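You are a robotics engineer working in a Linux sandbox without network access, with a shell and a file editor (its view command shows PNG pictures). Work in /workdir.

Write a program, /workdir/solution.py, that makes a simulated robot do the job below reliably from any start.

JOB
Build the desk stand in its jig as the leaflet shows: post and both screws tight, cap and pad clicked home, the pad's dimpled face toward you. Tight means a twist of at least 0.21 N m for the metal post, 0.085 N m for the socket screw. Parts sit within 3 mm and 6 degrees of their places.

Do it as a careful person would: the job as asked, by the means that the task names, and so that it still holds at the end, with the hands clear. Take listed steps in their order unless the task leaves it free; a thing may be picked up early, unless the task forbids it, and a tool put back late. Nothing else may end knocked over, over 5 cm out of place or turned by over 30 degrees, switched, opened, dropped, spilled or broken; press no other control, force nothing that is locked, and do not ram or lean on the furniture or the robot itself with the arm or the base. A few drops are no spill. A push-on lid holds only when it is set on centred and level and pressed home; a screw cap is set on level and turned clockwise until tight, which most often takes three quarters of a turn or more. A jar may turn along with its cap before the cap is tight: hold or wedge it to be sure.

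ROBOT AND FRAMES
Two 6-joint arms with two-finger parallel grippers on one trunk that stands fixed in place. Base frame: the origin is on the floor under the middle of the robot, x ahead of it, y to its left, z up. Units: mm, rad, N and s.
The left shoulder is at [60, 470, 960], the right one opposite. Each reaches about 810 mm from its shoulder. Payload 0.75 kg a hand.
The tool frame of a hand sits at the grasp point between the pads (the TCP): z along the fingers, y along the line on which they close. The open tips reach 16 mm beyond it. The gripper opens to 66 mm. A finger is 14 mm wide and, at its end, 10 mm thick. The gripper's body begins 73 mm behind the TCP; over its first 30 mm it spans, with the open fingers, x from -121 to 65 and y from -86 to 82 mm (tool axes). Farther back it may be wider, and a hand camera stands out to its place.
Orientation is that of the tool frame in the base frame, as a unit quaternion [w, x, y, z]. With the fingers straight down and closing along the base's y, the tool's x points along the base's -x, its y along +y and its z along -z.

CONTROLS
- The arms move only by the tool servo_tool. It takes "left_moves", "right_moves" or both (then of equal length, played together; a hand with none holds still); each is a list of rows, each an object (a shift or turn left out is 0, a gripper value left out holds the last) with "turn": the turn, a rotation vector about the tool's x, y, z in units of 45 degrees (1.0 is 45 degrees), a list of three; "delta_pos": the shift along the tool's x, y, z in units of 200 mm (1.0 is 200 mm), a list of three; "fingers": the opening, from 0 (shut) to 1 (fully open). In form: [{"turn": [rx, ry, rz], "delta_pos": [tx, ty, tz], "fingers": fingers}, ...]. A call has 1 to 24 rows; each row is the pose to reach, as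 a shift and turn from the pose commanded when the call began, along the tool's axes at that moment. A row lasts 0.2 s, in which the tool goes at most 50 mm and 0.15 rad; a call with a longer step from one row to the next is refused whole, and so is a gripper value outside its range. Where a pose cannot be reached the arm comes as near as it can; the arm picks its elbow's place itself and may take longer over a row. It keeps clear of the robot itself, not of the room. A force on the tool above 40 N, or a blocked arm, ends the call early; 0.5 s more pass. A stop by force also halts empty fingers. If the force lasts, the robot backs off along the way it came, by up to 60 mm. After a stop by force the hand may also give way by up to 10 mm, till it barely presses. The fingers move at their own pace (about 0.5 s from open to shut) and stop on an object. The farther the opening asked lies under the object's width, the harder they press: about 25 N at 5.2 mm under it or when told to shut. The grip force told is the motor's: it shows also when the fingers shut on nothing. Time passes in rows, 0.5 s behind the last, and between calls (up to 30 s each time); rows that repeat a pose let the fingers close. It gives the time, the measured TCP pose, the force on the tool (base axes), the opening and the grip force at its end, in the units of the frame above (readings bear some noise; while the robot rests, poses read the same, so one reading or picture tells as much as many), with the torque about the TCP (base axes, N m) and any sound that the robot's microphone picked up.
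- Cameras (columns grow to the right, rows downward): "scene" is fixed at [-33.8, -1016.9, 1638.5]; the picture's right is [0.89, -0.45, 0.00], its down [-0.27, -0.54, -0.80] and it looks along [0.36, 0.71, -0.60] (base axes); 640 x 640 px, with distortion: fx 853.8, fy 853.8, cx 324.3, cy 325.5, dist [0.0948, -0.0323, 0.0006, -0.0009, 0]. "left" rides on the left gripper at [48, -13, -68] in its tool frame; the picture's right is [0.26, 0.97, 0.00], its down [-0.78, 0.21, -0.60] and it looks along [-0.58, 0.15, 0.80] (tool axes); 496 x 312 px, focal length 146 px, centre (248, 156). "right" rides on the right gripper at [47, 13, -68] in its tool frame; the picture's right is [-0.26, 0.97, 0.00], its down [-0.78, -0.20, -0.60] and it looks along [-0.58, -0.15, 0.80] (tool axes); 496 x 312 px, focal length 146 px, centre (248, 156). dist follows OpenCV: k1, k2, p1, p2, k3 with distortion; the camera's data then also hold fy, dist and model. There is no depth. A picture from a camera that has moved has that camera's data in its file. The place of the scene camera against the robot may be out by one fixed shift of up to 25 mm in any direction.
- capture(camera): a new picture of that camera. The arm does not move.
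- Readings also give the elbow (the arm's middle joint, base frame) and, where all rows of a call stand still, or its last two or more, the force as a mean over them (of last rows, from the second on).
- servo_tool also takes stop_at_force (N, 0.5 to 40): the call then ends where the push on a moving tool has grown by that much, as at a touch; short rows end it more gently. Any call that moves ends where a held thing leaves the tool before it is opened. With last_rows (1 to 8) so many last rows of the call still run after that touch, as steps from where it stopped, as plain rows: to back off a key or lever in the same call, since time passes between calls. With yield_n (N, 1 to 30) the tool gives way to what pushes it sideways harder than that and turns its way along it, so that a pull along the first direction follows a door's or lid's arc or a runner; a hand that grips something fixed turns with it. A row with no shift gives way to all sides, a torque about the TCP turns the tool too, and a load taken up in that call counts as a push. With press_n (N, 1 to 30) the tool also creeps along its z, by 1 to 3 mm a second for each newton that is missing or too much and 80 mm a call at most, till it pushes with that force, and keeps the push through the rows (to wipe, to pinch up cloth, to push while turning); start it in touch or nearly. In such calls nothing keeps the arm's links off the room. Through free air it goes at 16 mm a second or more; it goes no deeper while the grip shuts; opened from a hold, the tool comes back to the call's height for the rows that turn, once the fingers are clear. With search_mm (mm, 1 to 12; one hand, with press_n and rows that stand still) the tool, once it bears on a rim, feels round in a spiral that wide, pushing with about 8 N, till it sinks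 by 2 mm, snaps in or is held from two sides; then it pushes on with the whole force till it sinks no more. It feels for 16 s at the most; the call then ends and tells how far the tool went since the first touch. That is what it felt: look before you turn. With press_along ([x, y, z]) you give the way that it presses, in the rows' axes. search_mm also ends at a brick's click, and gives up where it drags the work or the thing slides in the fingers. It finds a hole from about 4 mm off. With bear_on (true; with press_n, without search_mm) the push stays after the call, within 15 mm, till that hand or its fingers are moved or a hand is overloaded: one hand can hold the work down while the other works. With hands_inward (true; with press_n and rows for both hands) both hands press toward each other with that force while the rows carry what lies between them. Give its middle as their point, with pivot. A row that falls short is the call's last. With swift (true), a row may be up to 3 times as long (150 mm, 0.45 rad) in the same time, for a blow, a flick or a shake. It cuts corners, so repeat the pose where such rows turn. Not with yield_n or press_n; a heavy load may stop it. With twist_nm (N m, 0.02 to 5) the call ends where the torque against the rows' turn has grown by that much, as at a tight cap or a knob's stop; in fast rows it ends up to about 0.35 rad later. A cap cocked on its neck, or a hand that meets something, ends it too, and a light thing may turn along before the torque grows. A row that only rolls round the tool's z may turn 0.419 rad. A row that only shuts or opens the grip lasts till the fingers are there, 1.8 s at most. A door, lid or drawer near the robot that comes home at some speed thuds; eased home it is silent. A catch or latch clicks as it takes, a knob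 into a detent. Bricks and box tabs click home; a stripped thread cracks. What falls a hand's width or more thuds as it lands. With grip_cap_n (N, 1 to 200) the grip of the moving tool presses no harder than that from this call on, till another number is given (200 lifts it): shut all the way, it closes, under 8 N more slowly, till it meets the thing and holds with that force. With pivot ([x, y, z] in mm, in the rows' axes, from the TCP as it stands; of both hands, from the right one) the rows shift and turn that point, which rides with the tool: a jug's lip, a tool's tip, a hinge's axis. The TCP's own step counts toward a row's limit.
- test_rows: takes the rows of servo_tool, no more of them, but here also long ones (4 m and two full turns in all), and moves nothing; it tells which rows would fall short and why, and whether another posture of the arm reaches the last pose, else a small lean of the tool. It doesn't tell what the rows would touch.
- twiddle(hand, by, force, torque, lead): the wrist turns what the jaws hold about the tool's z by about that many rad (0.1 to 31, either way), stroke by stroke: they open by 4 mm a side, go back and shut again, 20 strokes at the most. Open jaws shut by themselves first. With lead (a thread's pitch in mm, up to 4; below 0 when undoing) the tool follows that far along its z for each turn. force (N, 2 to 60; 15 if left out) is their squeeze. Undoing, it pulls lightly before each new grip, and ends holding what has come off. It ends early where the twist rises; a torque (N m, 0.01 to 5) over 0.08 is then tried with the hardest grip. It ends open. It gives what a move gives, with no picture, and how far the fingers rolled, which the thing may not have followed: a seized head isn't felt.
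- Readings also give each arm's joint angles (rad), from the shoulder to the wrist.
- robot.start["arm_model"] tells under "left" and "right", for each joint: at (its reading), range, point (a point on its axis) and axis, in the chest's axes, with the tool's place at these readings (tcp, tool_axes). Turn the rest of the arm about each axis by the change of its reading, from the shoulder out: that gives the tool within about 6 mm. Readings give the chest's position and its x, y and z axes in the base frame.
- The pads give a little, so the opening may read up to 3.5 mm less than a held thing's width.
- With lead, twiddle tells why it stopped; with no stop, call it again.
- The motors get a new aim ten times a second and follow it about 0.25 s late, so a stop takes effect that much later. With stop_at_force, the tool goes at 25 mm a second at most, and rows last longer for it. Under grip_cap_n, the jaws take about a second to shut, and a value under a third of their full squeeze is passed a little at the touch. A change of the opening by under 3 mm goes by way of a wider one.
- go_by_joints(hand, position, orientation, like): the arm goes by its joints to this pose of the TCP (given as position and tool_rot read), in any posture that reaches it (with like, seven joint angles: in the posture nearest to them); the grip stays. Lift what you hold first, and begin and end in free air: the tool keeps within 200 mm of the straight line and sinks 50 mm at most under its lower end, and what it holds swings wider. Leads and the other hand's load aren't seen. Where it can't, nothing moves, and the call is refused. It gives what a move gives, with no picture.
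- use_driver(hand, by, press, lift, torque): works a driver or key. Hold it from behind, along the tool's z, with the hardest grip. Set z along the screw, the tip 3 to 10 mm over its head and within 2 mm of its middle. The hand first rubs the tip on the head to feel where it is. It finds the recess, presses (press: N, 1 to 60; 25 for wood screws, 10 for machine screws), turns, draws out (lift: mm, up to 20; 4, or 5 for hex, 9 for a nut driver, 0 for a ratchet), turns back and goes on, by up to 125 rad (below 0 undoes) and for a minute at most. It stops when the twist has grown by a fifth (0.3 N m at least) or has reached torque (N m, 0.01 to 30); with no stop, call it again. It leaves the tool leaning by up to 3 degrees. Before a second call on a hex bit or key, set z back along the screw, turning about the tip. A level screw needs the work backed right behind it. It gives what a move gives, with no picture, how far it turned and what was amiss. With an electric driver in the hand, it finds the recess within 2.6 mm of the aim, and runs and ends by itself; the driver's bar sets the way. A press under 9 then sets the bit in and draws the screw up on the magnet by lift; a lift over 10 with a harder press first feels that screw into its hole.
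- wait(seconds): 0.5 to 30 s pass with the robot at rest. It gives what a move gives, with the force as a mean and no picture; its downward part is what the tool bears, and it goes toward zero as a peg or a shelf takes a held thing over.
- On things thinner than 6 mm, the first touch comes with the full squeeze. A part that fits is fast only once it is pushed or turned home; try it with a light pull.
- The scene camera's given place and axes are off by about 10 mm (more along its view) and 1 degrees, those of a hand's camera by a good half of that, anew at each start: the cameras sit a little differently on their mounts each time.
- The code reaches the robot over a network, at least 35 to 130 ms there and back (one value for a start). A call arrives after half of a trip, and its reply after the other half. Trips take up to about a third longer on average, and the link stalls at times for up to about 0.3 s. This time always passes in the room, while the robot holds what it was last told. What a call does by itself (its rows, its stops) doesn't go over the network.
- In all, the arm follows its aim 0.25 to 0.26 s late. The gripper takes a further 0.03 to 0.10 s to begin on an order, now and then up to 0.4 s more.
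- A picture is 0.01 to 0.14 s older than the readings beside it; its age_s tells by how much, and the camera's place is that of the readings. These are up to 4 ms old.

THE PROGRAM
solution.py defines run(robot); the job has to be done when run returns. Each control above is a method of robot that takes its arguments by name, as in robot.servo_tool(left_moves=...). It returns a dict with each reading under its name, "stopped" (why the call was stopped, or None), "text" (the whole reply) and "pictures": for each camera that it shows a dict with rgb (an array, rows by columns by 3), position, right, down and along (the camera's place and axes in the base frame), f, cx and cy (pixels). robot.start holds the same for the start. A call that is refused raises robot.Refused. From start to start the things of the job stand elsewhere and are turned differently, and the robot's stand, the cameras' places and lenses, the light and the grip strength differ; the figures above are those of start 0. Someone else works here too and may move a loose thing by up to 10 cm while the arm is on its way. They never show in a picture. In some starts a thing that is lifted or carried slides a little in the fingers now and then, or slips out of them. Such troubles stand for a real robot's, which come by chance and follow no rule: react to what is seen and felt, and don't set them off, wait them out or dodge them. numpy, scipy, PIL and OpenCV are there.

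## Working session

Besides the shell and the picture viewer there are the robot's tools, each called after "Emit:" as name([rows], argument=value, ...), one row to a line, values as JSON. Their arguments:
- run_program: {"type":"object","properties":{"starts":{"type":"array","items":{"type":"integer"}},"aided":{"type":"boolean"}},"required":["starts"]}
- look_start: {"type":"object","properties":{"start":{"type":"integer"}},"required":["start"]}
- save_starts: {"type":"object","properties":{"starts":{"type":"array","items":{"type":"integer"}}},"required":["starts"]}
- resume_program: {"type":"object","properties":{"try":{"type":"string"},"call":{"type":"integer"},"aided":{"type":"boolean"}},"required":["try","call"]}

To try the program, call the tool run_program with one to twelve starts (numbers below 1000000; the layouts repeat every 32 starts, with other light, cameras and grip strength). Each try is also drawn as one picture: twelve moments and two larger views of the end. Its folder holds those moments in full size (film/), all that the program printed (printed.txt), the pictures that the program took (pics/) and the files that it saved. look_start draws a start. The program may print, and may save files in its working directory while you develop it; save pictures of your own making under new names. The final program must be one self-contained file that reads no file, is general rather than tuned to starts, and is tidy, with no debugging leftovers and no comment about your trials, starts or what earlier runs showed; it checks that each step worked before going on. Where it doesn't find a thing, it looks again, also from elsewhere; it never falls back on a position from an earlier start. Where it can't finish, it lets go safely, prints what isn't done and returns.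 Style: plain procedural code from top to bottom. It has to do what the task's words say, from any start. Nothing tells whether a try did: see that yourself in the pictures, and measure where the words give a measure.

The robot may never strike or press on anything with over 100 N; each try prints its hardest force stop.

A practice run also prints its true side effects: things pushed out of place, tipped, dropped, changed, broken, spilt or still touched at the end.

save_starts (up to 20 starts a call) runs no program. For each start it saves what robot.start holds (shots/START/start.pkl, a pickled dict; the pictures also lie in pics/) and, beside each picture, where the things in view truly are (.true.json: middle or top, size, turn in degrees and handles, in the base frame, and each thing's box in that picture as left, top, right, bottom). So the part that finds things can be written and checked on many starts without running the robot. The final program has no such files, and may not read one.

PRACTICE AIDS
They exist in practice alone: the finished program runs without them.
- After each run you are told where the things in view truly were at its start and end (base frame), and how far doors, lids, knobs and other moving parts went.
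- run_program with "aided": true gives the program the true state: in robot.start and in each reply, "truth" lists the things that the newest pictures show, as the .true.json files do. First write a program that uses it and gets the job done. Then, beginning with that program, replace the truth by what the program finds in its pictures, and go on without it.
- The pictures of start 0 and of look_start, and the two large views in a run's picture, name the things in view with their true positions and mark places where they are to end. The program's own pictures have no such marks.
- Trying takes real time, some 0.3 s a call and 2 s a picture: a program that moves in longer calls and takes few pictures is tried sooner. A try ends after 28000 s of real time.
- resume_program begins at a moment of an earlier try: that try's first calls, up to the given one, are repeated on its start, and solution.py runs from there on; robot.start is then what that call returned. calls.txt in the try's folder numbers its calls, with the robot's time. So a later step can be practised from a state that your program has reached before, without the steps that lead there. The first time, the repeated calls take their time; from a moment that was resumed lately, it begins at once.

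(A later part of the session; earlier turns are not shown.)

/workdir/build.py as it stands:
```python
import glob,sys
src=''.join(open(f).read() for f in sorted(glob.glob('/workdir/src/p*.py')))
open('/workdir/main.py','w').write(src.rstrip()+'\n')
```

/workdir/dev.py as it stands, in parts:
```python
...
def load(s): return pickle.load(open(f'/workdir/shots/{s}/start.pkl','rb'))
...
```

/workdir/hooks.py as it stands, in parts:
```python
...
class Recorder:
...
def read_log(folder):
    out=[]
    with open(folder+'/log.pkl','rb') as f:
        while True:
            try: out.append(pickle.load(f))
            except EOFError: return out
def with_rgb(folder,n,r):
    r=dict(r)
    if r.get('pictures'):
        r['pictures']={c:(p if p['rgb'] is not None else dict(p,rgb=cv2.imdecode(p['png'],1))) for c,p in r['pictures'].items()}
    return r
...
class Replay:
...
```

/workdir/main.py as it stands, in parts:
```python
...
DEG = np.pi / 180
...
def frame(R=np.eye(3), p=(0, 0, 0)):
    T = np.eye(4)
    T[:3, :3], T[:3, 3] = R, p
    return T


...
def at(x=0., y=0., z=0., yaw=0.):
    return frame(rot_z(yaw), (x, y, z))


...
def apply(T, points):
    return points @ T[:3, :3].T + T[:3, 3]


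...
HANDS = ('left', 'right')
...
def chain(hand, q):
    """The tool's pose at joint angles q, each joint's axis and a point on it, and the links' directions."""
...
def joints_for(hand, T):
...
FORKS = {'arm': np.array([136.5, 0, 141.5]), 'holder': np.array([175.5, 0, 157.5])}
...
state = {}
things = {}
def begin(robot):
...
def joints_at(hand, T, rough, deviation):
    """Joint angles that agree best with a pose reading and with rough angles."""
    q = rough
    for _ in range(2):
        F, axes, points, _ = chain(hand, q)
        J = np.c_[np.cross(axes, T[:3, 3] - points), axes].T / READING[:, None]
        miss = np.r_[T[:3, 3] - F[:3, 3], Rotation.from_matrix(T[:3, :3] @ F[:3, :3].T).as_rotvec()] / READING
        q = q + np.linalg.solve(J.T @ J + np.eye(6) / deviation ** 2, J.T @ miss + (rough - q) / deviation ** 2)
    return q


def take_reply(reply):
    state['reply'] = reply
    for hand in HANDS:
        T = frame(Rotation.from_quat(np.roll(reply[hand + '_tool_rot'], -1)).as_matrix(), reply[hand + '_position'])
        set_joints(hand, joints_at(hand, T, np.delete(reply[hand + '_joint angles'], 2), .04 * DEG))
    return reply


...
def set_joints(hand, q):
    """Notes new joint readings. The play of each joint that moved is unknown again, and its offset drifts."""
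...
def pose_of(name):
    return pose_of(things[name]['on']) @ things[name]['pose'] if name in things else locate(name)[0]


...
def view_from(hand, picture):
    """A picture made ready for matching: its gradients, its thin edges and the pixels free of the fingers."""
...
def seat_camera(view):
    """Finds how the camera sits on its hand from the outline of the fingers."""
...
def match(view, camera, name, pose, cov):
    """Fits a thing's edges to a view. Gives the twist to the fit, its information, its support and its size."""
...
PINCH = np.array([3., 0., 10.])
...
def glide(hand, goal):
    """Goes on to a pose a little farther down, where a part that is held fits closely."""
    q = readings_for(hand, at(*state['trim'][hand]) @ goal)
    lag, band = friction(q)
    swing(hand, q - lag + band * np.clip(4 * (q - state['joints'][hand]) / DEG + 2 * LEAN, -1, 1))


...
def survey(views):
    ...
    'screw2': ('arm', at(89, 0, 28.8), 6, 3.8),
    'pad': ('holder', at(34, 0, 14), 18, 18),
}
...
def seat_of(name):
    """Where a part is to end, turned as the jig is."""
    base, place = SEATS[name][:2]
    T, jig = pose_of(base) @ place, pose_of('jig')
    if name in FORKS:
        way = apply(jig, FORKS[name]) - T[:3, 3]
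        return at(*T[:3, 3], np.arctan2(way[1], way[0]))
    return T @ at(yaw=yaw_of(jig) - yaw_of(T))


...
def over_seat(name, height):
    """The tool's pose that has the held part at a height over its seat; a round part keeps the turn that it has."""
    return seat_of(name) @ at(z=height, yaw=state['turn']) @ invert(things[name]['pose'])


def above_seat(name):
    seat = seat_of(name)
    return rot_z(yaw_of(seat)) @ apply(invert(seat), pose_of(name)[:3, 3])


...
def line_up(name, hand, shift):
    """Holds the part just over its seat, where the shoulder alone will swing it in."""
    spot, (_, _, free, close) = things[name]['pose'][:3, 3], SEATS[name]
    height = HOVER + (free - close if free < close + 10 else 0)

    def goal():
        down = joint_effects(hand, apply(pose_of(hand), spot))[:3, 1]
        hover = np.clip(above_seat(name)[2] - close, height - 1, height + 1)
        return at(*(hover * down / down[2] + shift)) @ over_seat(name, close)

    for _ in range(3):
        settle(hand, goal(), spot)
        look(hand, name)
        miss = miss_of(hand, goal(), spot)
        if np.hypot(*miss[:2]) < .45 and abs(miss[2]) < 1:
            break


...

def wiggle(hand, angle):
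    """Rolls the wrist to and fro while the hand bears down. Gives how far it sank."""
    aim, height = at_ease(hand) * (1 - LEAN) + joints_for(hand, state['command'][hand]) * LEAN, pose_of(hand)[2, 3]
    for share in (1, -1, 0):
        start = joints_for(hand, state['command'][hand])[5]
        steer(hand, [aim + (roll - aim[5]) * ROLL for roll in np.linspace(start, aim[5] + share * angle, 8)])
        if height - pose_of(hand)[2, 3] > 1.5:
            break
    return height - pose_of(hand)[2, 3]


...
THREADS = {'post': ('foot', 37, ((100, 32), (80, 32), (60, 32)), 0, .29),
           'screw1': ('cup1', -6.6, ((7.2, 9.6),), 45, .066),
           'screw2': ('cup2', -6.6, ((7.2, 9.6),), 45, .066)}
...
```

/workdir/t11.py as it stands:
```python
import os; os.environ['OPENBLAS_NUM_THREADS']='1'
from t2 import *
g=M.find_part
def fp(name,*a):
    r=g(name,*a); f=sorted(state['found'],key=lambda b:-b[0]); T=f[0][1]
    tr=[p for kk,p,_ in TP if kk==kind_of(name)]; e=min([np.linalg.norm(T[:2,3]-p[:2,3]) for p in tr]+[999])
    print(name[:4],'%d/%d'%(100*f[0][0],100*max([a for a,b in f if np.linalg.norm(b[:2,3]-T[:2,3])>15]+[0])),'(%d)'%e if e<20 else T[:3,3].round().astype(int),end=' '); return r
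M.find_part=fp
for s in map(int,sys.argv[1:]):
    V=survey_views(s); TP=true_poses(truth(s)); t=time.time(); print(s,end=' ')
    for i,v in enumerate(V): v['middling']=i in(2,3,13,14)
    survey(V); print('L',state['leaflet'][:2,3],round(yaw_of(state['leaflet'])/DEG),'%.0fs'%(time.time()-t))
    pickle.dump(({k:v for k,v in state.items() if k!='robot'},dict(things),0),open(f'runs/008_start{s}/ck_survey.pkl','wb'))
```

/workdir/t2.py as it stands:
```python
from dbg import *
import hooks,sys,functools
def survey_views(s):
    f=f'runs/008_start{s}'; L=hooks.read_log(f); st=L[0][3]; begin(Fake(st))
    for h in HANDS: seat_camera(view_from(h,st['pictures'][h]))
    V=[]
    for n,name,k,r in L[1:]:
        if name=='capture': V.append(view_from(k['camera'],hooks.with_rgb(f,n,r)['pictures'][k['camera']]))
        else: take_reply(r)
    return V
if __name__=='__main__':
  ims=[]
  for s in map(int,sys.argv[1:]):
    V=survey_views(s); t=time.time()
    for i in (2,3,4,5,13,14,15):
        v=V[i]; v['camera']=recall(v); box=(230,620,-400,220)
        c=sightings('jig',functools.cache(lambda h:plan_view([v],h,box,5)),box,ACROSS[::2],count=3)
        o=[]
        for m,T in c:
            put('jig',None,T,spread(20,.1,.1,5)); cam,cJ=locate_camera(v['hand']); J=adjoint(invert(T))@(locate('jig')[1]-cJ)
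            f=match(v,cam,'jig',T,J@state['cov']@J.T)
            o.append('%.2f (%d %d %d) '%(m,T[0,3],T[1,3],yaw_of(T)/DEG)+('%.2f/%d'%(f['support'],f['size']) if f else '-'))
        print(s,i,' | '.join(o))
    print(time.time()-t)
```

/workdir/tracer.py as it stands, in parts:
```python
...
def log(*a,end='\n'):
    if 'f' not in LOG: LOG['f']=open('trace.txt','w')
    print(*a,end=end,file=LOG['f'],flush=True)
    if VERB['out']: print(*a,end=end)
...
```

View /workdir/v/a.png

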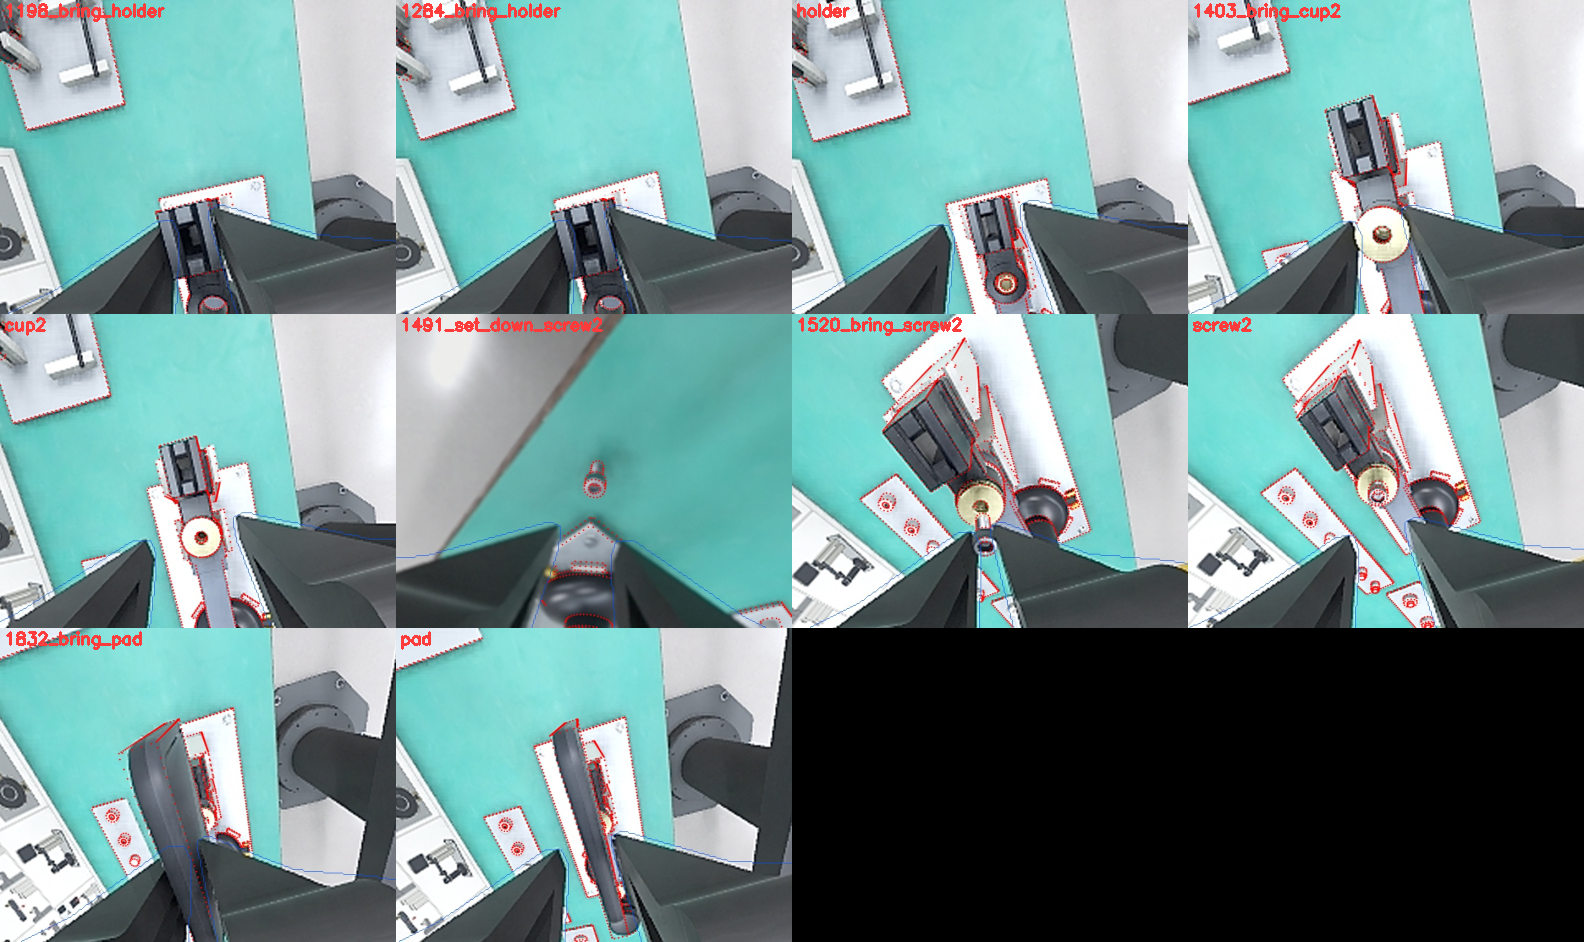

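```bash
cd /workdir
grep "settle\|lined" runs/037_start0/trace.txt | cut -c1-120 | head -34
python - <<'E'
import hooks,pickle
from main import *
np.set_printoptions(suppress=True,precision=2,linewidth=200)
s,t,k=pickle.load(open('runs/037_start0/ck_cup2_hover.pkl','rb')); state.update(s); things.update(t)
prev=None
for n,name,kw,r in hooks.read_log('runs/037_start0'):
    if 1403<n<1436:
        if name=='go_by_joints':
            T=frame(Rotation.from_quat(np.roll(kw['orientation'],-1)).as_matrix(),kw['position']); a=joints_for('right',T)
        if name=='wait':
            take_reply(r); q=state['joints']['right']; print(n,'cmd',a/DEG,'lag',(q-a)/DEG,apply(chain('right',q)[0],PINCH))
E
```

```text
[1190]   settle 5 (0.1 -0.1 -0.2) trim (-2.5 0.2 -0.3) stretch 429
[1210]   settle 4 (0.1 0.1 0.3) trim (-0.9 -1.2 -0.2) stretch 523
[1220]   settle 3 (-0.2 -0.1 0.6) trim (-0.3 -1.2 0.5) stretch 523
[1236]   settle 5 (1.0 -0.3 0.9) trim (-0.8 -0.9 0.3) stretch 523
[1237] (1.5 1.2 26.1) lined (1.2 0.9 21.7)
[1299]   settle 5 (0.1 0.6 0.8) trim (-0.7 -1.3 0.3) stretch 526
[1309]   settle 3 (-0.2 0.1 -0.2) trim (-0.5 -1.0 0.5) stretch 526
[1325]   settle 5 (-0.6 0.3 -0.8) trim (-0.7 -1.3 0.5) stretch 525
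[1326] (1.4 2.0 26.1) lined (0.0 1.5 19.4)
[1348]   settle 5 (-0.3 -0.0 0.1) trim (-0.8 -0.8 0.0) stretch 524
[1352]   settle 1 (0.1 0.0 -0.6) trim (-0.9 -0.8 0.5) stretch 524
[1356]   settle 1 (-0.1 -0.1 0.9) trim (-0.8 -0.7 -0.3) stretch 524
[1357] (0.6 2.8 14.4) lined (0.5 1.2 19.5)
[1395]   settle 2 (-0.3 -0.3 -0.5) trim (0.1 1.1 3.4) stretch 555
[1418]   settle 5 (0.1 0.3 0.3) trim (-1.1 -0.6 0.6) stretch 550
[1434]   settle 5 (0.2 0.2 0.1) trim (-1.2 -0.7 0.7) stretch 550
[1441]   settle 2 (-0.1 0.0 -0.2) trim (-0.8 -0.8 0.9) stretch 550
[1442] (-0.4 2.3 11.8) lined (0.2 1.2 6.2)
[1470]   settle 4 (-0.3 -0.0 -0.7) trim (-0.8 -0.6 1.2) stretch 556
[1482]   settle 2 (0.2 -0.4 0.5) trim (-1.3 1.4 -1.2) stretch 438
[1513]   settle 5 (0.5 0.1 0.2) trim (-1.2 -0.1 1.0) stretch 548
[1535]   settle 5 (-0.6 -0.3 -0.1) trim (-1.2 -0.1 0.0) stretch 471
[1551]   settle 5 (0.4 0.1 0.3) trim (-1.5 -0.2 -1.0) stretch 471
[1552] (0.4 0.3 14.8) lined (0.5 0.4 8.6)
[1581]   settle 4 (-0.2 -0.1 0.2) trim (-1.1 -0.4 -0.2) stretch 494
[1591]   settle 1 (0.0 0.1 -0.0) trim (-1.2 -0.6 -0.2) stretch 494
[1601]   settle 1 (-0.2 0.2 -0.0) trim (-1.0 -0.7 -0.2) stretch 494
[1620]   settle 4 (0.1 -0.3 -0.2) trim (-1.1 -0.0 -0.0) stretch 494
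[1630]   settle 1 (-0.4 -0.1 0.1) trim (-0.8 0.1 -0.1) stretch 494
[1643]   settle 2 (0.5 0.1 0.1) trim (-1.4 -0.4 -0.4) stretch 494
[1653]   settle 1 (-0.3 0.1 0.0) trim (-1.1 -0.5 -0.4) stretch 493
[1672]   settle 4 (-0.3 -0.3 -0.0) trim (-1.3 -0.2 -0.7) stretch 493
[1685]   settle 2 (-0.2 0.1 0.4) trim (-1.1 -0.3 -0.3) stretch 494
[1695]   settle 1 (0.2 -0.0 0.1) trim (-1.2 -0.3 -0.4) stretch 493
1406 cmd [ 45.82  36.43  59.62 -14.76 102.86 -43.13] lag [ 0.09  0.47 -0.12 -0.01  0.33  0.25] [ 414.83 -181.33  940.95]
1409 cmd [ 45.79  36.04  60.75 -14.72 102.14 -43.04] lag [ 0.16  0.47 -0.05 -0.07  0.26  0.4 ] [ 413.45 -182.55  938.35]
1412 cmd [ 45.76  36.03  60.8  -14.73 102.09 -43.06] lag [ 0.14  0.29  0.29 -0.25 -0.08 -0.02] [ 414.19 -183.44  938.03]
1415 cmd [ 45.79  36.02  60.81 -14.71 102.1  -43.03] lag [-0.08  0.37  0.07  0.22  0.07  0.14] [ 413.98 -183.21  938.02]
1418 cmd [ 45.82  36.01  60.82 -14.69 102.11 -43.01] lag [ 0.1   0.26  0.23 -0.1  -0.11  0.11] [ 413.76 -182.73  938.39]
1422 cmd [ 45.72  36.    60.85 -14.54 102.05 -43.15] lag [ 0.2   0.28  0.31 -0.16 -0.14  0.19] [ 413.45 -182.64  937.58]
1425 cmd [ 45.65  35.99  60.82 -14.56 102.08 -43.23] lag [ 0.1   0.28  0.16 -0.05 -0.01  0.13] [ 414.13 -183.3   938.59]
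1428 cmd [ 45.67  36.    60.87 -14.55 102.03 -43.21] lag [ 0.08  0.45  0.04 -0.06  0.06 -0.07] [ 414.22 -183.15  937.43]
1431 cmd [ 45.69  35.96  60.87 -14.55 102.07 -43.21] lag [ 0.17  0.35  0.2  -0.34  0.01  0.12] [ 414.05 -183.53  938.14]
1434 cmd [ 45.72  35.99  60.83 -14.52 102.08 -43.19] lag [ 0.14  0.4   0.08 -0.23  0.02  0.13] [ 414.04 -182.83  938.02]
```

```bash
cd /workdir; cat > ed.py <<'E'
def sub(f,a,b,n=1):
    s=open(f).read(); assert a in s,(f,a); open(f,'w').write(s.replace(a,b,n))
def cut(f,a,b,new):
    s=open(f).read(); i=s.index(a); j=s.index(b,i) if b else len(s); open(f,'w').write(s[:i]+new+s[j:])
g,k,v,m,f,h,j=['src/p%d_%s.py'%(i+1,n) for i,n in enumerate('geometry filter sight motion finding handling job'.split())]
E
python - <<'E'
from ed import *
sub(h,"'pad': ('holder', at(34, 0, 14), 18, 18),","'pad': ('holder', at(34, 0, 11.5), 20.5, 20.5),")
sub(h,"45, .066","39, .066",2)
sub(h,"""        wiggle(hand, angle)
    return left""","""        if name in FORKS:
            glide(hand, at(*-.5 * above_seat(name)[:2]) @ over_seat(name, above_seat(name)[2] + 2))
        else:
            wiggle(hand, angle)
    return left""")
sub(j,"        for _ in range(2):\n            bring","        for _ in range(3):\n            bring")
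E
cat > solution.py <<'E'
import sys,os; os.environ['OPENBLAS_NUM_THREADS']='1'; sys.path.insert(0,'/workdir')
import main as M, hooks
import tracer as tr
def run(robot):
    M.run(hooks.Recorder(robot))
E
cp solution.py sol_full.py; python build.py
cat > t15.py <<'E'
import os; os.environ['OPENBLAS_NUM_THREADS']='1'
import main as M, hooks, dbg, time, sys
from main import *
s=int(sys.argv[1]); R=hooks.Replay('runs/008_start%d'%s); begin(R)
for hand in HANDS: seat_camera(view_from(hand,R.start['pictures'][hand]))
views=[]
for n,name,kw,r in R.log[1:]:
    if name=='capture':
        h=kw['camera']; v=view_from(h,hooks.with_rgb('',n,r)['pictures'][h]); set_joints(h,v['joints']); p=pose_of(h)[:3,3]; views.append(dict(v,middling=p[0]<400 and abs(p[1])<130))
    elif 'refused' not in r and name!='go_by_joints': take_reply(r)
t=time.time(); sc=survey(views); print(time.time()-t,[p[:3,3].round() for p in sc[:7]],list(things))
E
python t15.py 2; sed -n 1,3p t11.py
```

```text
23.39903974533081 [array([ 446., -106.,  750.]), array([344.,  24., 758.]), array([ 482., -272.,  753.]), array([410., 116., 758.]), array([ 310., -132.,  758.]), array([426., 360., 750.]), array([484., 206., 750.])] ['jig', 'tray', 'board', 'rack', 'pad', 'weight1', 'nylon1', 'cup1', 'weight2', 'nylon2', 'cup2', 'dome', 'foot', 'sleeve', 'post', 'collar', 'cap', 'arm', 'holder']
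import os; os.environ['OPENBLAS_NUM_THREADS']='1'
from t2 import *
g=M.find_part
```

Emit:
run_program(starts=[0,1,2,3], aided=true)

```text
start 0: the program ran to its end; ended at 3278 s after 2385 calls; force stops 0; side effects: none; picture: runs/038_start0/film.png
truly, at the start (base frame, mm): foot plate middle [363.0, 71.0, 776.0], turned 0.0 degrees; steel weight middle [525.0, 226.0, 769.0], turned -91.0 degrees; steel weight middle [522.0, 131.0, 769.0], turned -91.0 degrees; base dome middle [404.0, 213.0, 766.0], turned 24.0 degrees; grip sleeve middle [627.0, 192.0, 790.0], turned 33.0 degrees; arm collar middle [376.0, -308.0, 765.0], turned -114.0 degrees; swivel arm middle [553.0, -270.0, 766.0], turned 162.0 degrees; pad holder middle [461.0, -293.0, 766.0], turned 103.0 degrees; nylon washer middle [558.0, 54.0, 767.0], turned -90.0 degrees; brass cup washer middle [558.0, -32.0, 769.0], turned -90.0 degrees; nylon washer middle [558.0, 11.0, 767.0], turned -90.0 degrees; brass cup washer middle [558.0, -75.0, 769.0], turned -90.0 degrees; metal post middle [445.0, 314.0, 805.0], turned 137.0 degrees; post cap middle [432.0, -410.0, 757.0], turned -170.0 degrees; sample charging pad middle [585.0, -443.0, 820.0], turned -91.0 degrees; socket screw middle [596.0, 127.0, 759.0], turned -139.0 degrees
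truly, at the end (base frame, mm): foot plate middle [365.0, -55.0, 790.0], turned 96.0 degrees; base dome middle [358.0, -55.0, 784.0], turned 50.0 degrees; grip sleeve middle [627.0, 192.0, 790.0], turned 33.0 degrees; arm collar middle [376.0, -308.0, 765.0], turned -114.0 degrees; swivel arm middle [553.0, -270.0, 766.0], turned 162.0 degrees; pad holder middle [461.0, -293.0, 766.0], turned 103.0 degrees; nylon washer middle [558.0, 54.0, 767.0], turned -90.0 degrees; brass cup washer middle [558.0, -32.0, 769.0], turned -90.0 degrees; nylon washer middle [558.0, 11.0, 767.0], turned -90.0 degrees; brass cup washer middle [558.0, -75.0, 769.0], turned -90.0 degrees; metal post middle [359.0, -56.0, 856.0], turned -101.0 degrees; post cap middle [432.0, -410.0, 757.0], turned -170.0 degrees; sample charging pad middle [585.0, -443.0, 820.0], turned -91.0 degrees; socket screw middle [596.0, 127.0, 759.0], turned -139.0 degrees; socket screw middle [497.0, 27.0, 759.0], turned -169.0 degrees; bottom shell middle [385.0, -609.0, 771.0], turned 0.0 degrees
[1136] Trouble: the post did not come tight
[1549] Trouble: the post did not come tight
[1980] Trouble: the post did not come tight
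[2384] Trouble: the post did not come tight
[2384] Not done: post, sleeve, collar, cap, nylon1, arm, cup1, nylon2, screw1, holder, cup2, screw2, pad

start 1: the program crashed; ended at 2134 s after 2064 calls; force stops 2, the hardest at 45 N; side effects: none; picture: runs/038_start1/film.png
truly, at the start (base frame, mm): foot plate middle [339.0, 169.0, 776.0], turned -68.0 degrees; steel weight middle [465.0, 275.0, 769.0], turned -90.0 degrees; steel weight middle [465.0, 180.0, 769.0], turned -90.0 degrees; base dome middle [330.0, 329.0, 766.0], turned -5.0 degrees; grip sleeve middle [551.0, 328.0, 790.0], turned -49.0 degrees; arm collar middle [641.0, -362.0, 765.0], turned 5.0 degrees; swivel arm middle [343.0, -348.0, 766.0], turned -75.0 degrees; pad holder middle [349.0, -254.0, 766.0], turned 178.0 degrees; brass cup washer middle [516.0, -31.0, 769.0], turned -98.0 degrees; nylon washer middle [522.0, 11.0, 767.0], turned -98.0 degrees; brass cup washer middle [510.0, -74.0, 769.0], turned -98.0 degrees; metal post middle [456.0, 114.0, 805.0], turned -79.0 degrees; post cap middle [309.0, -455.0, 757.0], turned -96.0 degrees; sample charging pad middle [550.0, -345.0, 820.0], turned -90.0 degrees; socket screw middle [524.0, -226.0, 759.0], turned -45.0 degrees; socket screw middle [266.0, 40.0, 759.0], turned 51.0 degrees
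truly, at the end (base frame, mm): foot plate middle [360.0, 3.0, 784.0], turned -67.0 degrees; steel weight middle [365.0, 5.0, 771.0], turned -69.0 degrees; base dome middle [330.0, 329.0, 766.0], turned -5.0 degrees; grip sleeve middle [551.0, 328.0, 790.0], turned -49.0 degrees; arm collar middle [641.0, -362.0, 765.0], turned 5.0 degrees; swivel arm middle [343.0, -348.0, 766.0], turned -75.0 degrees; pad holder middle [349.0, -254.0, 766.0], turned 178.0 degrees; nylon washer middle [528.0, 54.0, 767.0], turned -98.0 degrees; brass cup washer middle [516.0, -31.0, 769.0], turned -98.0 degrees; nylon washer middle [522.0, 11.0, 767.0], turned -98.0 degrees; brass cup washer middle [510.0, -74.0, 769.0], turned -98.0 degrees; metal post middle [455.0, 113.0, 805.0], turned -78.0 degrees; post cap middle [309.0, -455.0, 757.0], turned -96.0 degrees; sample charging pad middle [550.0, -345.0, 820.0], turned -90.0 degrees; socket screw middle [524.0, -226.0, 759.0], turned -45.0 degrees; socket screw middle [266.0, 40.0, 759.0], turned 51.0 degrees
[1822] Trouble: the weight2 slipped out
[1918] Trouble: the weight2 is not to be seen
[2015] Trouble: the weight2 is not to be seen
[2063] Trouble: the right arm was stopped
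[2063] Not done: weight2, dome, post, sleeve, collar, cap, nylon1, arm, cup1, nylon2, screw1, holder, cup2, screw2, pad
Traceback (most recent call last):
  File "solution.py", line 5, in run
    M.run(hooks.Recorder(robot))
    ~~~~~^^^^^^^^^^^^^^^^^^^^^^^
  File "/workdir/main.py", line 1745, in run
    park(hand)
    ~~~~^^^^^^
  File "/workdir/main.py", line 911, in park
    travel(hand, place)
    ~~~~~~^^^^^^^^^^^^^
  File "/workdir/main.py", line 905, in travel
    move(hand, *over, goal, gap=gap)
    ~~~~^^^^^^^^^^^^^^^^^^^^^^^^^^^^
  File "/workdir/main.py", line 797, in move
    raise RuntimeError('the ' + hand + ' arm was stopped')
RuntimeError: the left arm was stopped

start 2: the program ran to its end; ended at 1454 s after 1231 calls; force stops 0; side effects: none; picture: runs/038_start2/film.png
truly, at the start (base frame, mm): foot plate middle [341.0, 238.0, 776.0], turned 0.0 degrees; steel weight middle [465.0, 325.0, 769.0], turned -90.0 degrees; steel weight middle [465.0, 230.0, 769.0], turned -90.0 degrees; base dome middle [326.0, 367.0, 766.0], turned -160.0 degrees; grip sleeve middle [658.0, 308.0, 790.0], turned 169.0 degrees; arm collar middle [292.0, -222.0, 765.0], turned -48.0 degrees; swivel arm middle [379.0, -274.0, 766.0], turned -106.0 degrees; pad holder middle [318.0, -407.0, 766.0], turned -24.0 degrees; nylon washer middle [507.0, 136.0, 767.0], turned -86.0 degrees; brass cup washer middle [514.0, 51.0, 769.0], turned -86.0 degrees; nylon washer middle [511.0, 94.0, 767.0], turned -86.0 degrees; brass cup washer middle [517.0, 8.0, 769.0], turned -86.0 degrees; metal post middle [595.0, 266.0, 805.0], turned 74.0 degrees; post cap middle [298.0, -320.0, 757.0], turned -35.0 degrees; sample charging pad middle [523.0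, -266.0, 820.0], turned -91.0 degrees; socket screw middle [345.0, 21.0, 767.0], turned -142.0 degrees
truly, at the end (base frame, mm): foot plate middle [359.0, 53.0, 784.0], turned -68.0 degrees; base dome middle [364.0, 55.0, 778.0], turned 160.0 degrees; grip sleeve middle [658.0, 308.0, 790.0], turned 169.0 degrees; arm collar middle [292.0, -222.0, 765.0], turned -48.0 degrees; swivel arm middle [379.0, -274.0, 766.0], turned -106.0 degrees; pad holder middle [318.0, -407.0, 766.0], turned -24.0 degrees; nylon washer middle [507.0, 136.0, 767.0], turned -86.0 degrees; brass cup washer middle [514.0, 51.0, 769.0], turned -86.0 degrees; brass cup washer middle [517.0, 8.0, 769.0], turned -86.0 degrees; metal post middle [595.0, 266.0, 805.0], turned 74.0 degrees; post cap middle [298.0, -320.0, 757.0], turned -35.0 degrees; sample charging pad middle [523.0, -266.0, 820.0], turned -91.0 degrees; socket screw middle [294.0, 146.0, 759.0], turned -171.0 degrees; socket screw middle [448.0, -110.0, 759.0], turned -9.0 degrees; bottom shell middle [335.0, -509.0, 771.0], turned 0.0 degrees; green test lead middle [376.0, 482.0, 752.0]
[935] Trouble: the dome slipped out
[1036] Trouble: the dome is not to be seen
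[1134] Trouble: the dome is not to be seen
[1230] Trouble: the dome is not to be seen
[1230] Not done: dome, post, sleeve, collar, cap, nylon1, arm, cup1, nylon2, screw1, holder, cup2, screw2, pad

start 3: the program ran to its end; ended at 3448 s after 2387 calls; force stops 0; side effects: none; picture: runs/038_start3/film.png
truly, at the start (base frame, mm): foot plate middle [317.0, 69.0, 776.0], turned -61.0 degrees; steel weight middle [478.0, 196.0, 769.0], turned -88.0 degrees; steel weight middle [481.0, 101.0, 769.0], turned -88.0 degrees; base dome middle [362.0, 226.0, 766.0], turned 138.0 degrees; grip sleeve middle [666.0, 180.0, 790.0], turned -136.0 degrees; arm collar middle [296.0, -354.0, 765.0], turned -107.0 degrees; swivel arm middle [279.0, -94.0, 766.0], turned 77.0 degrees; pad holder middle [324.0, -482.0, 766.0], turned -161.0 degrees; nylon washer middle [543.0, -61.0, 767.0], turned -95.0 degrees; brass cup washer middle [535.0, -147.0, 769.0], turned -95.0 degrees; nylon washer middle [539.0, -104.0, 767.0], turned -95.0 degrees; brass cup washer middle [531.0, -190.0, 769.0], turned -95.0 degrees; metal post middle [561.0, 263.0, 805.0], turned 8.0 degrees; post cap middle [394.0, -341.0, 757.0], turned -92.0 degrees; sample charging pad middle [551.0, -434.0, 820.0], turned -89.0 degrees; socket screw middle [566.0, 106.0, 759.0], turned -64.0 degrees
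truly, at the end (base frame, mm): foot plate middle [356.0, -115.0, 787.0], turned 103.0 degrees; base dome middle [350.0, -117.0, 782.0], turned -34.0 degrees; grip sleeve middle [666.0, 180.0, 790.0], turned -136.0 degrees; arm collar middle [296.0, -354.0, 765.0], turned -107.0 degrees; swivel arm middle [279.0, -94.0, 766.0], turned 77.0 degrees; pad holder middle [324.0, -482.0, 766.0], turned -161.0 degrees; nylon washer middle [543.0, -61.0, 767.0], turned -95.0 degrees; brass cup washer middle [535.0, -147.0, 769.0], turned -95.0 degrees; nylon washer middle [539.0, -104.0, 767.0], turned -95.0 degrees; brass cup washer middle [531.0, -190.0, 769.0], turned -95.0 degrees; metal post middle [355.0, -118.0, 854.0], turned 128.0 degrees; post cap middle [394.0, -341.0, 757.0], turned -92.0 degrees; sample charging pad middle [551.0, -434.0, 820.0], turned -89.0 degrees; socket screw middle [458.0, -55.0, 759.0], turned -167.0 degrees; purple test lead middle [376.0, 508.0, 752.0]; blue test lead middle [376.0, 420.0, 752.0]
[1405] Trouble: the post did not come tight
[1713] Trouble: the post did not come tight
[2045] Trouble: the post did not come tight
[2386] Trouble: the post did not come tight
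[2386] Not done: post, sleeve, collar, cap, nylon1, arm, cup1, nylon2, screw1, holder, cup2, screw2, pad
```

```bash
cd /workdir; cat > tt.sh <<'E'
#!/bin/bash
# tt.sh RUN FROM TO [all]: trace lines
awk -v a=${2:-0} -v b=${3:-99999} 'match($0,/\[[0-9]+\]/){n=substr($0,RSTART+1,RLENGTH-2)+0} n>=a&&n<=b' runs/$1/trace.txt | if [ -z "$4" ]; then grep -v "^\[[0-9]*\]   \| CK "; else cat; fi | cut -c1-${W:-190}
E
chmod +x tt.sh; ./tt.sh 038_start0 0 760 | head -70
```

```text
[57] approach screw1 0.51 est[497  26 750] err(-99.3 -100.6 -0.0) tilt 0
[62] approach screw2 0.59 est[599 127 750] err(3.1 0.3 -0.0) tilt 0
[62] PLAN foot left cost 3.1 tilt 24 w 15.6 
[66] approach foot 0.64 est[364  78 750] err(1.1 0.9 -0.0) tilt 0 yaw -0/0
[83] pick foot   gap 15.1 est[363  76 776] err(1.5 -1.1 -0.3) tilt 1 yaw 0/0
[87] bring foot  (-0.5 1.2 10.5) gap 15.0 est[415 -44 768] err(-0.5 -1.0 -1.6) tilt 0 yaw -90/-90
[129] (-0.5 1.2 10.5) lined (0.4 -0.0 8.0)
s4:4.7 s2:0.6 s2:0.3 [136]   look l foot:0.66 in(-6.4 -0.2 33.1) lean(0.6 -0.2) (-1.9 0.9 2.3)
[151] (-1.9 0.9 2.3) lined (-1.0 -0.3 6.7)
s3:3.2 s2:0.2 s2:1.3 s2:0.1 [160]   look l foot:0.65 in(-6.4 -0.2 33.1) lean(0.2 -0.4) (-2.3 0.2 1.8)
[160] enter foot True (-2.3 0.2 1.8) gap 15.0 est[413 -45 760] err(-0.1 -1.2 -1.3) tilt 0 yaw -90/-90
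s2:0.3 s2:0.9 s2:2.0 s2:-0.0 [168] lower foot True (1.2 -0.3 -1.4) gap 15.0 est[416 -46 757] err(1.3 -0.7 -1.5) tilt 0 yaw -90/-89
[171] let_go foot True  est[415 -45 757] err(0.2 -0.4 -0.9) tilt 0 yaw -90/-90
[171] PLAN weight1 left cost 4.7 tilt 18 w 56 
[177] approach weight1 0.39 est[527 226 766] err(2.3 -0.2 0.0) tilt 0
[194] pick weight1   gap 54.9 est[527 227 789] err(2.0 -0.2 -0.3) tilt 1
[200] bring weight1  (0.8 -0.9 36.4) gap 54.9 est[416 -47 797] err(0.4 -0.8 -0.1) tilt 1
[242] (0.8 -0.9 36.4) lined (-0.3 -0.9 32.8)
s3:1.0 s2:0.8 [247]   look l weight1:0.51 in(4.8 -0.0 17.9) lean(-0.1 -0.7) (-0.3 -0.7 31.2)
[277] (-0.3 -0.7 31.2) lined (-0.2 -0.8 33.2)
s3:1.9 s2:3.2 s2:0.9 [283] enter weight1 True (0.2 1.0 27.3) gap 54.8 est[415 -45 788] err(1.2 -0.9 -1.5) tilt 0
[285] glide (0.7 0.0 18.1)
[287] glide (0.4 0.3 8.6)
s2:0.8 s2:1.3 s2:1.9 s2:0.6 s2:1.7 s2:1.3 [300]   look l weight1:0.78 in(4.8 -0.0 17.9) lean(-0.2 0.6) (-0.6 0.7 1.3)
[300] lower weight1 True (-0.6 0.7 1.3) gap 54.8 est[414 -45 762] err(0.4 -1.2 -0.4) tilt 0
[303] let_go weight1 True  est[415 -46 761] err(1.0 -1.8 -1.4) tilt 0
[303] PLAN weight2 left cost 4.1 tilt 18 w 56 
[307] approach weight2 0.43 est[524 130 766] err(2.3 -0.5 -0.1) tilt 0
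[321] pick weight2   gap 54.6 est[524 130 788] err(1.9 -1.2 -0.1) tilt 1
[327] bring weight2  (-1.8 -0.0 28.2) gap 54.8 est[413 -45 794] err(1.2 -1.2 -0.7) tilt 0
[363] (-1.8 -0.0 28.2) lined (0.1 -1.2 28.0)
s4:1.1 [366]   look l weight2:0.44 in(5.0 -0.1 17.6) lean(-0.3 -0.1) (-0.1 -0.9 27.2)
[414] (-0.1 -0.9 27.2) lined (-0.0 -0.7 27.2)
s3:2.3 s2:2.7 s2:1.2 [420] enter weight2 True (0.8 0.5 21.0) gap 54.5 est[416 -45 787] err(1.7 -0.6 -0.9) tilt 0
[422] glide (0.8 0.8 12.1)
s2:0.5 s2:1.0 s2:2.1 s2:2.4 s2:1.7 s2:1.2 s2:2.1 s2:0.1 [439]   look l weight2:0.62 in(5.2 -0.1 17.5) lean(-0.1 0.4) (-0.0 0.2 1.4)
[439] lower weight2 True (-0.0 0.2 1.4) gap 54.5 est[415 -45 768] err(1.0 -1.1 -0.4) tilt 1
[442] let_go weight2 True  est[415 -46 767] err(0.2 -0.6 -1.0) tilt 0
[442] PLAN dome left cost 2.7 tilt 24 w 39 
[446] approach dome 0.60 est[406 213 750] err(2.2 0.3 -0.0) tilt 0
[463] pick dome   gap 37.3 est[407 212 776] err(2.4 -0.1 0.2) tilt 0
[470] bring dome  (-0.7 0.2 14.6) gap 37.3 est[414 -45 775] err(0.4 -0.2 0.7) tilt 1
[518] (-0.7 0.2 14.6) lined (-2.1 -4.2 20.0)
s12:0.2 [521]   look l dome:0.56 in(-11.1 -0.3 38.0) lean(-1.0 0.5) (-1.6 -4.8 20.0)
[569] (-1.6 -4.8 20.0) lined (-1.0 0.7 9.3)
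s2:1.6 s2:2.4 [573] enter dome True (1.3 0.7 5.3) gap 37.0 est[416 -45 765] err(2.3 -0.8 1.4) tilt 1
s2:0.4 s2:1.4 s2:0.7 s2:0.1 [582]   look l dome:0.62 in(-11.7 -0.3 37.2) lean(0.0 0.4) (-0.8 0.6 2.5)
[585] (-0.8 0.6 2.5) wiggle 1.5: -0.1 (1.0 -0.5 2.6)
s2:0.1 s2:0.1 [590]   look l dome:0.60 in(-11.7 -0.3 37.0) lean(0.1 0.4) (-0.5 -0.1 2.4)
[590] lower dome True (-0.5 -0.1 2.4) gap 37.0 est[415 -46 763] err(-0.1 -0.9 0.5) tilt 0
[593] let_go dome True  est[416 -46 760] err(-0.3 -0.2 -1.6) tilt 0
[593] PLAN post left cost 1.7 tilt 24 w 32 
[599] approach post 0.49 est[447 314 750] err(2.5 0.4 -0.0) tilt 0
[616] pick post   gap 31.0 est[447 315 774] err(2.4 1.1 -1.1) tilt 0
[620] bring post  (-0.2 0.3 15.2) gap 31.0 est[416 -46 813] err(0.8 -0.8 -1.6) tilt 1
[662] (-0.2 0.3 15.2) lined (0.3 -1.7 14.8)
s6:7.1 s2:0.8 s2:3.1 [668] enter post True (0.5 1.0 3.8) gap 31.0 est[417 -45 802] err(1.7 -0.3 -2.1) tilt 1
s2:1.6 s2:2.5 s2:0.0 s2:-0.0 [676] lower post True (-0.0 2.2 -0.3) gap 31.0 est[416 -44 798] err(1.1 0.9 -2.2) tilt 0
[679] let_go post True  est[416 -46 798] err(1.2 -1.3 -1.9) tilt 0
[704] stroke 3.00 gap 30.8 F 25 dz -0.5 z 858.0 [('met', [416, -45, 855], 0, -80)]
[720] stroke 3.00 gap 30.5 F 25 dz -0.5 z 858.8 [('met', [416, -44, 854], 0, 108)]
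[742] stroke 3.00 gap 30.5 F 25 dz -0.8 z 858.2 [('met', [416, -45, 853], 0, -65)]
```

```bash
cd /workdir; ls; wc -l src/*.py
```

```text
__pycache__
ba.py
ba2.py
build.py
c1.pkl
c1.py
c2.py
c3.pkl
c3.py
c3w.pkl
c4.py
cal.py
calls.py
dbg.py
dev.py
dim.py
ed.py
ex.py
f1.py
f2.pkl
f2.py
f3.py
hooks.py
kin.py
main.py
o1.txt
o2.txt
ortho.py
pics
r1.py
runs
shots
show.py
smoke.py
sol_full.py
solution.py
src
src_ctx4
src_ctx5
start0
t1.py
t10.py
t11.py
t12.py
t13.py
t14.py
t15.py
t2.py
t3.py
t4.py
t5.py
t6.py
t7.py
t8.py
t9.py
tracer.py
tt.sh
v
vis.py
  275 src/p1_geometry.py
  165 src/p2_filter.py
  235 src/p3_sight.py
  238 src/p4_motion.py
  260 src/p5_finding.py
  450 src/p6_handling.py
  122 src/p7_job.py
 1745 total
```

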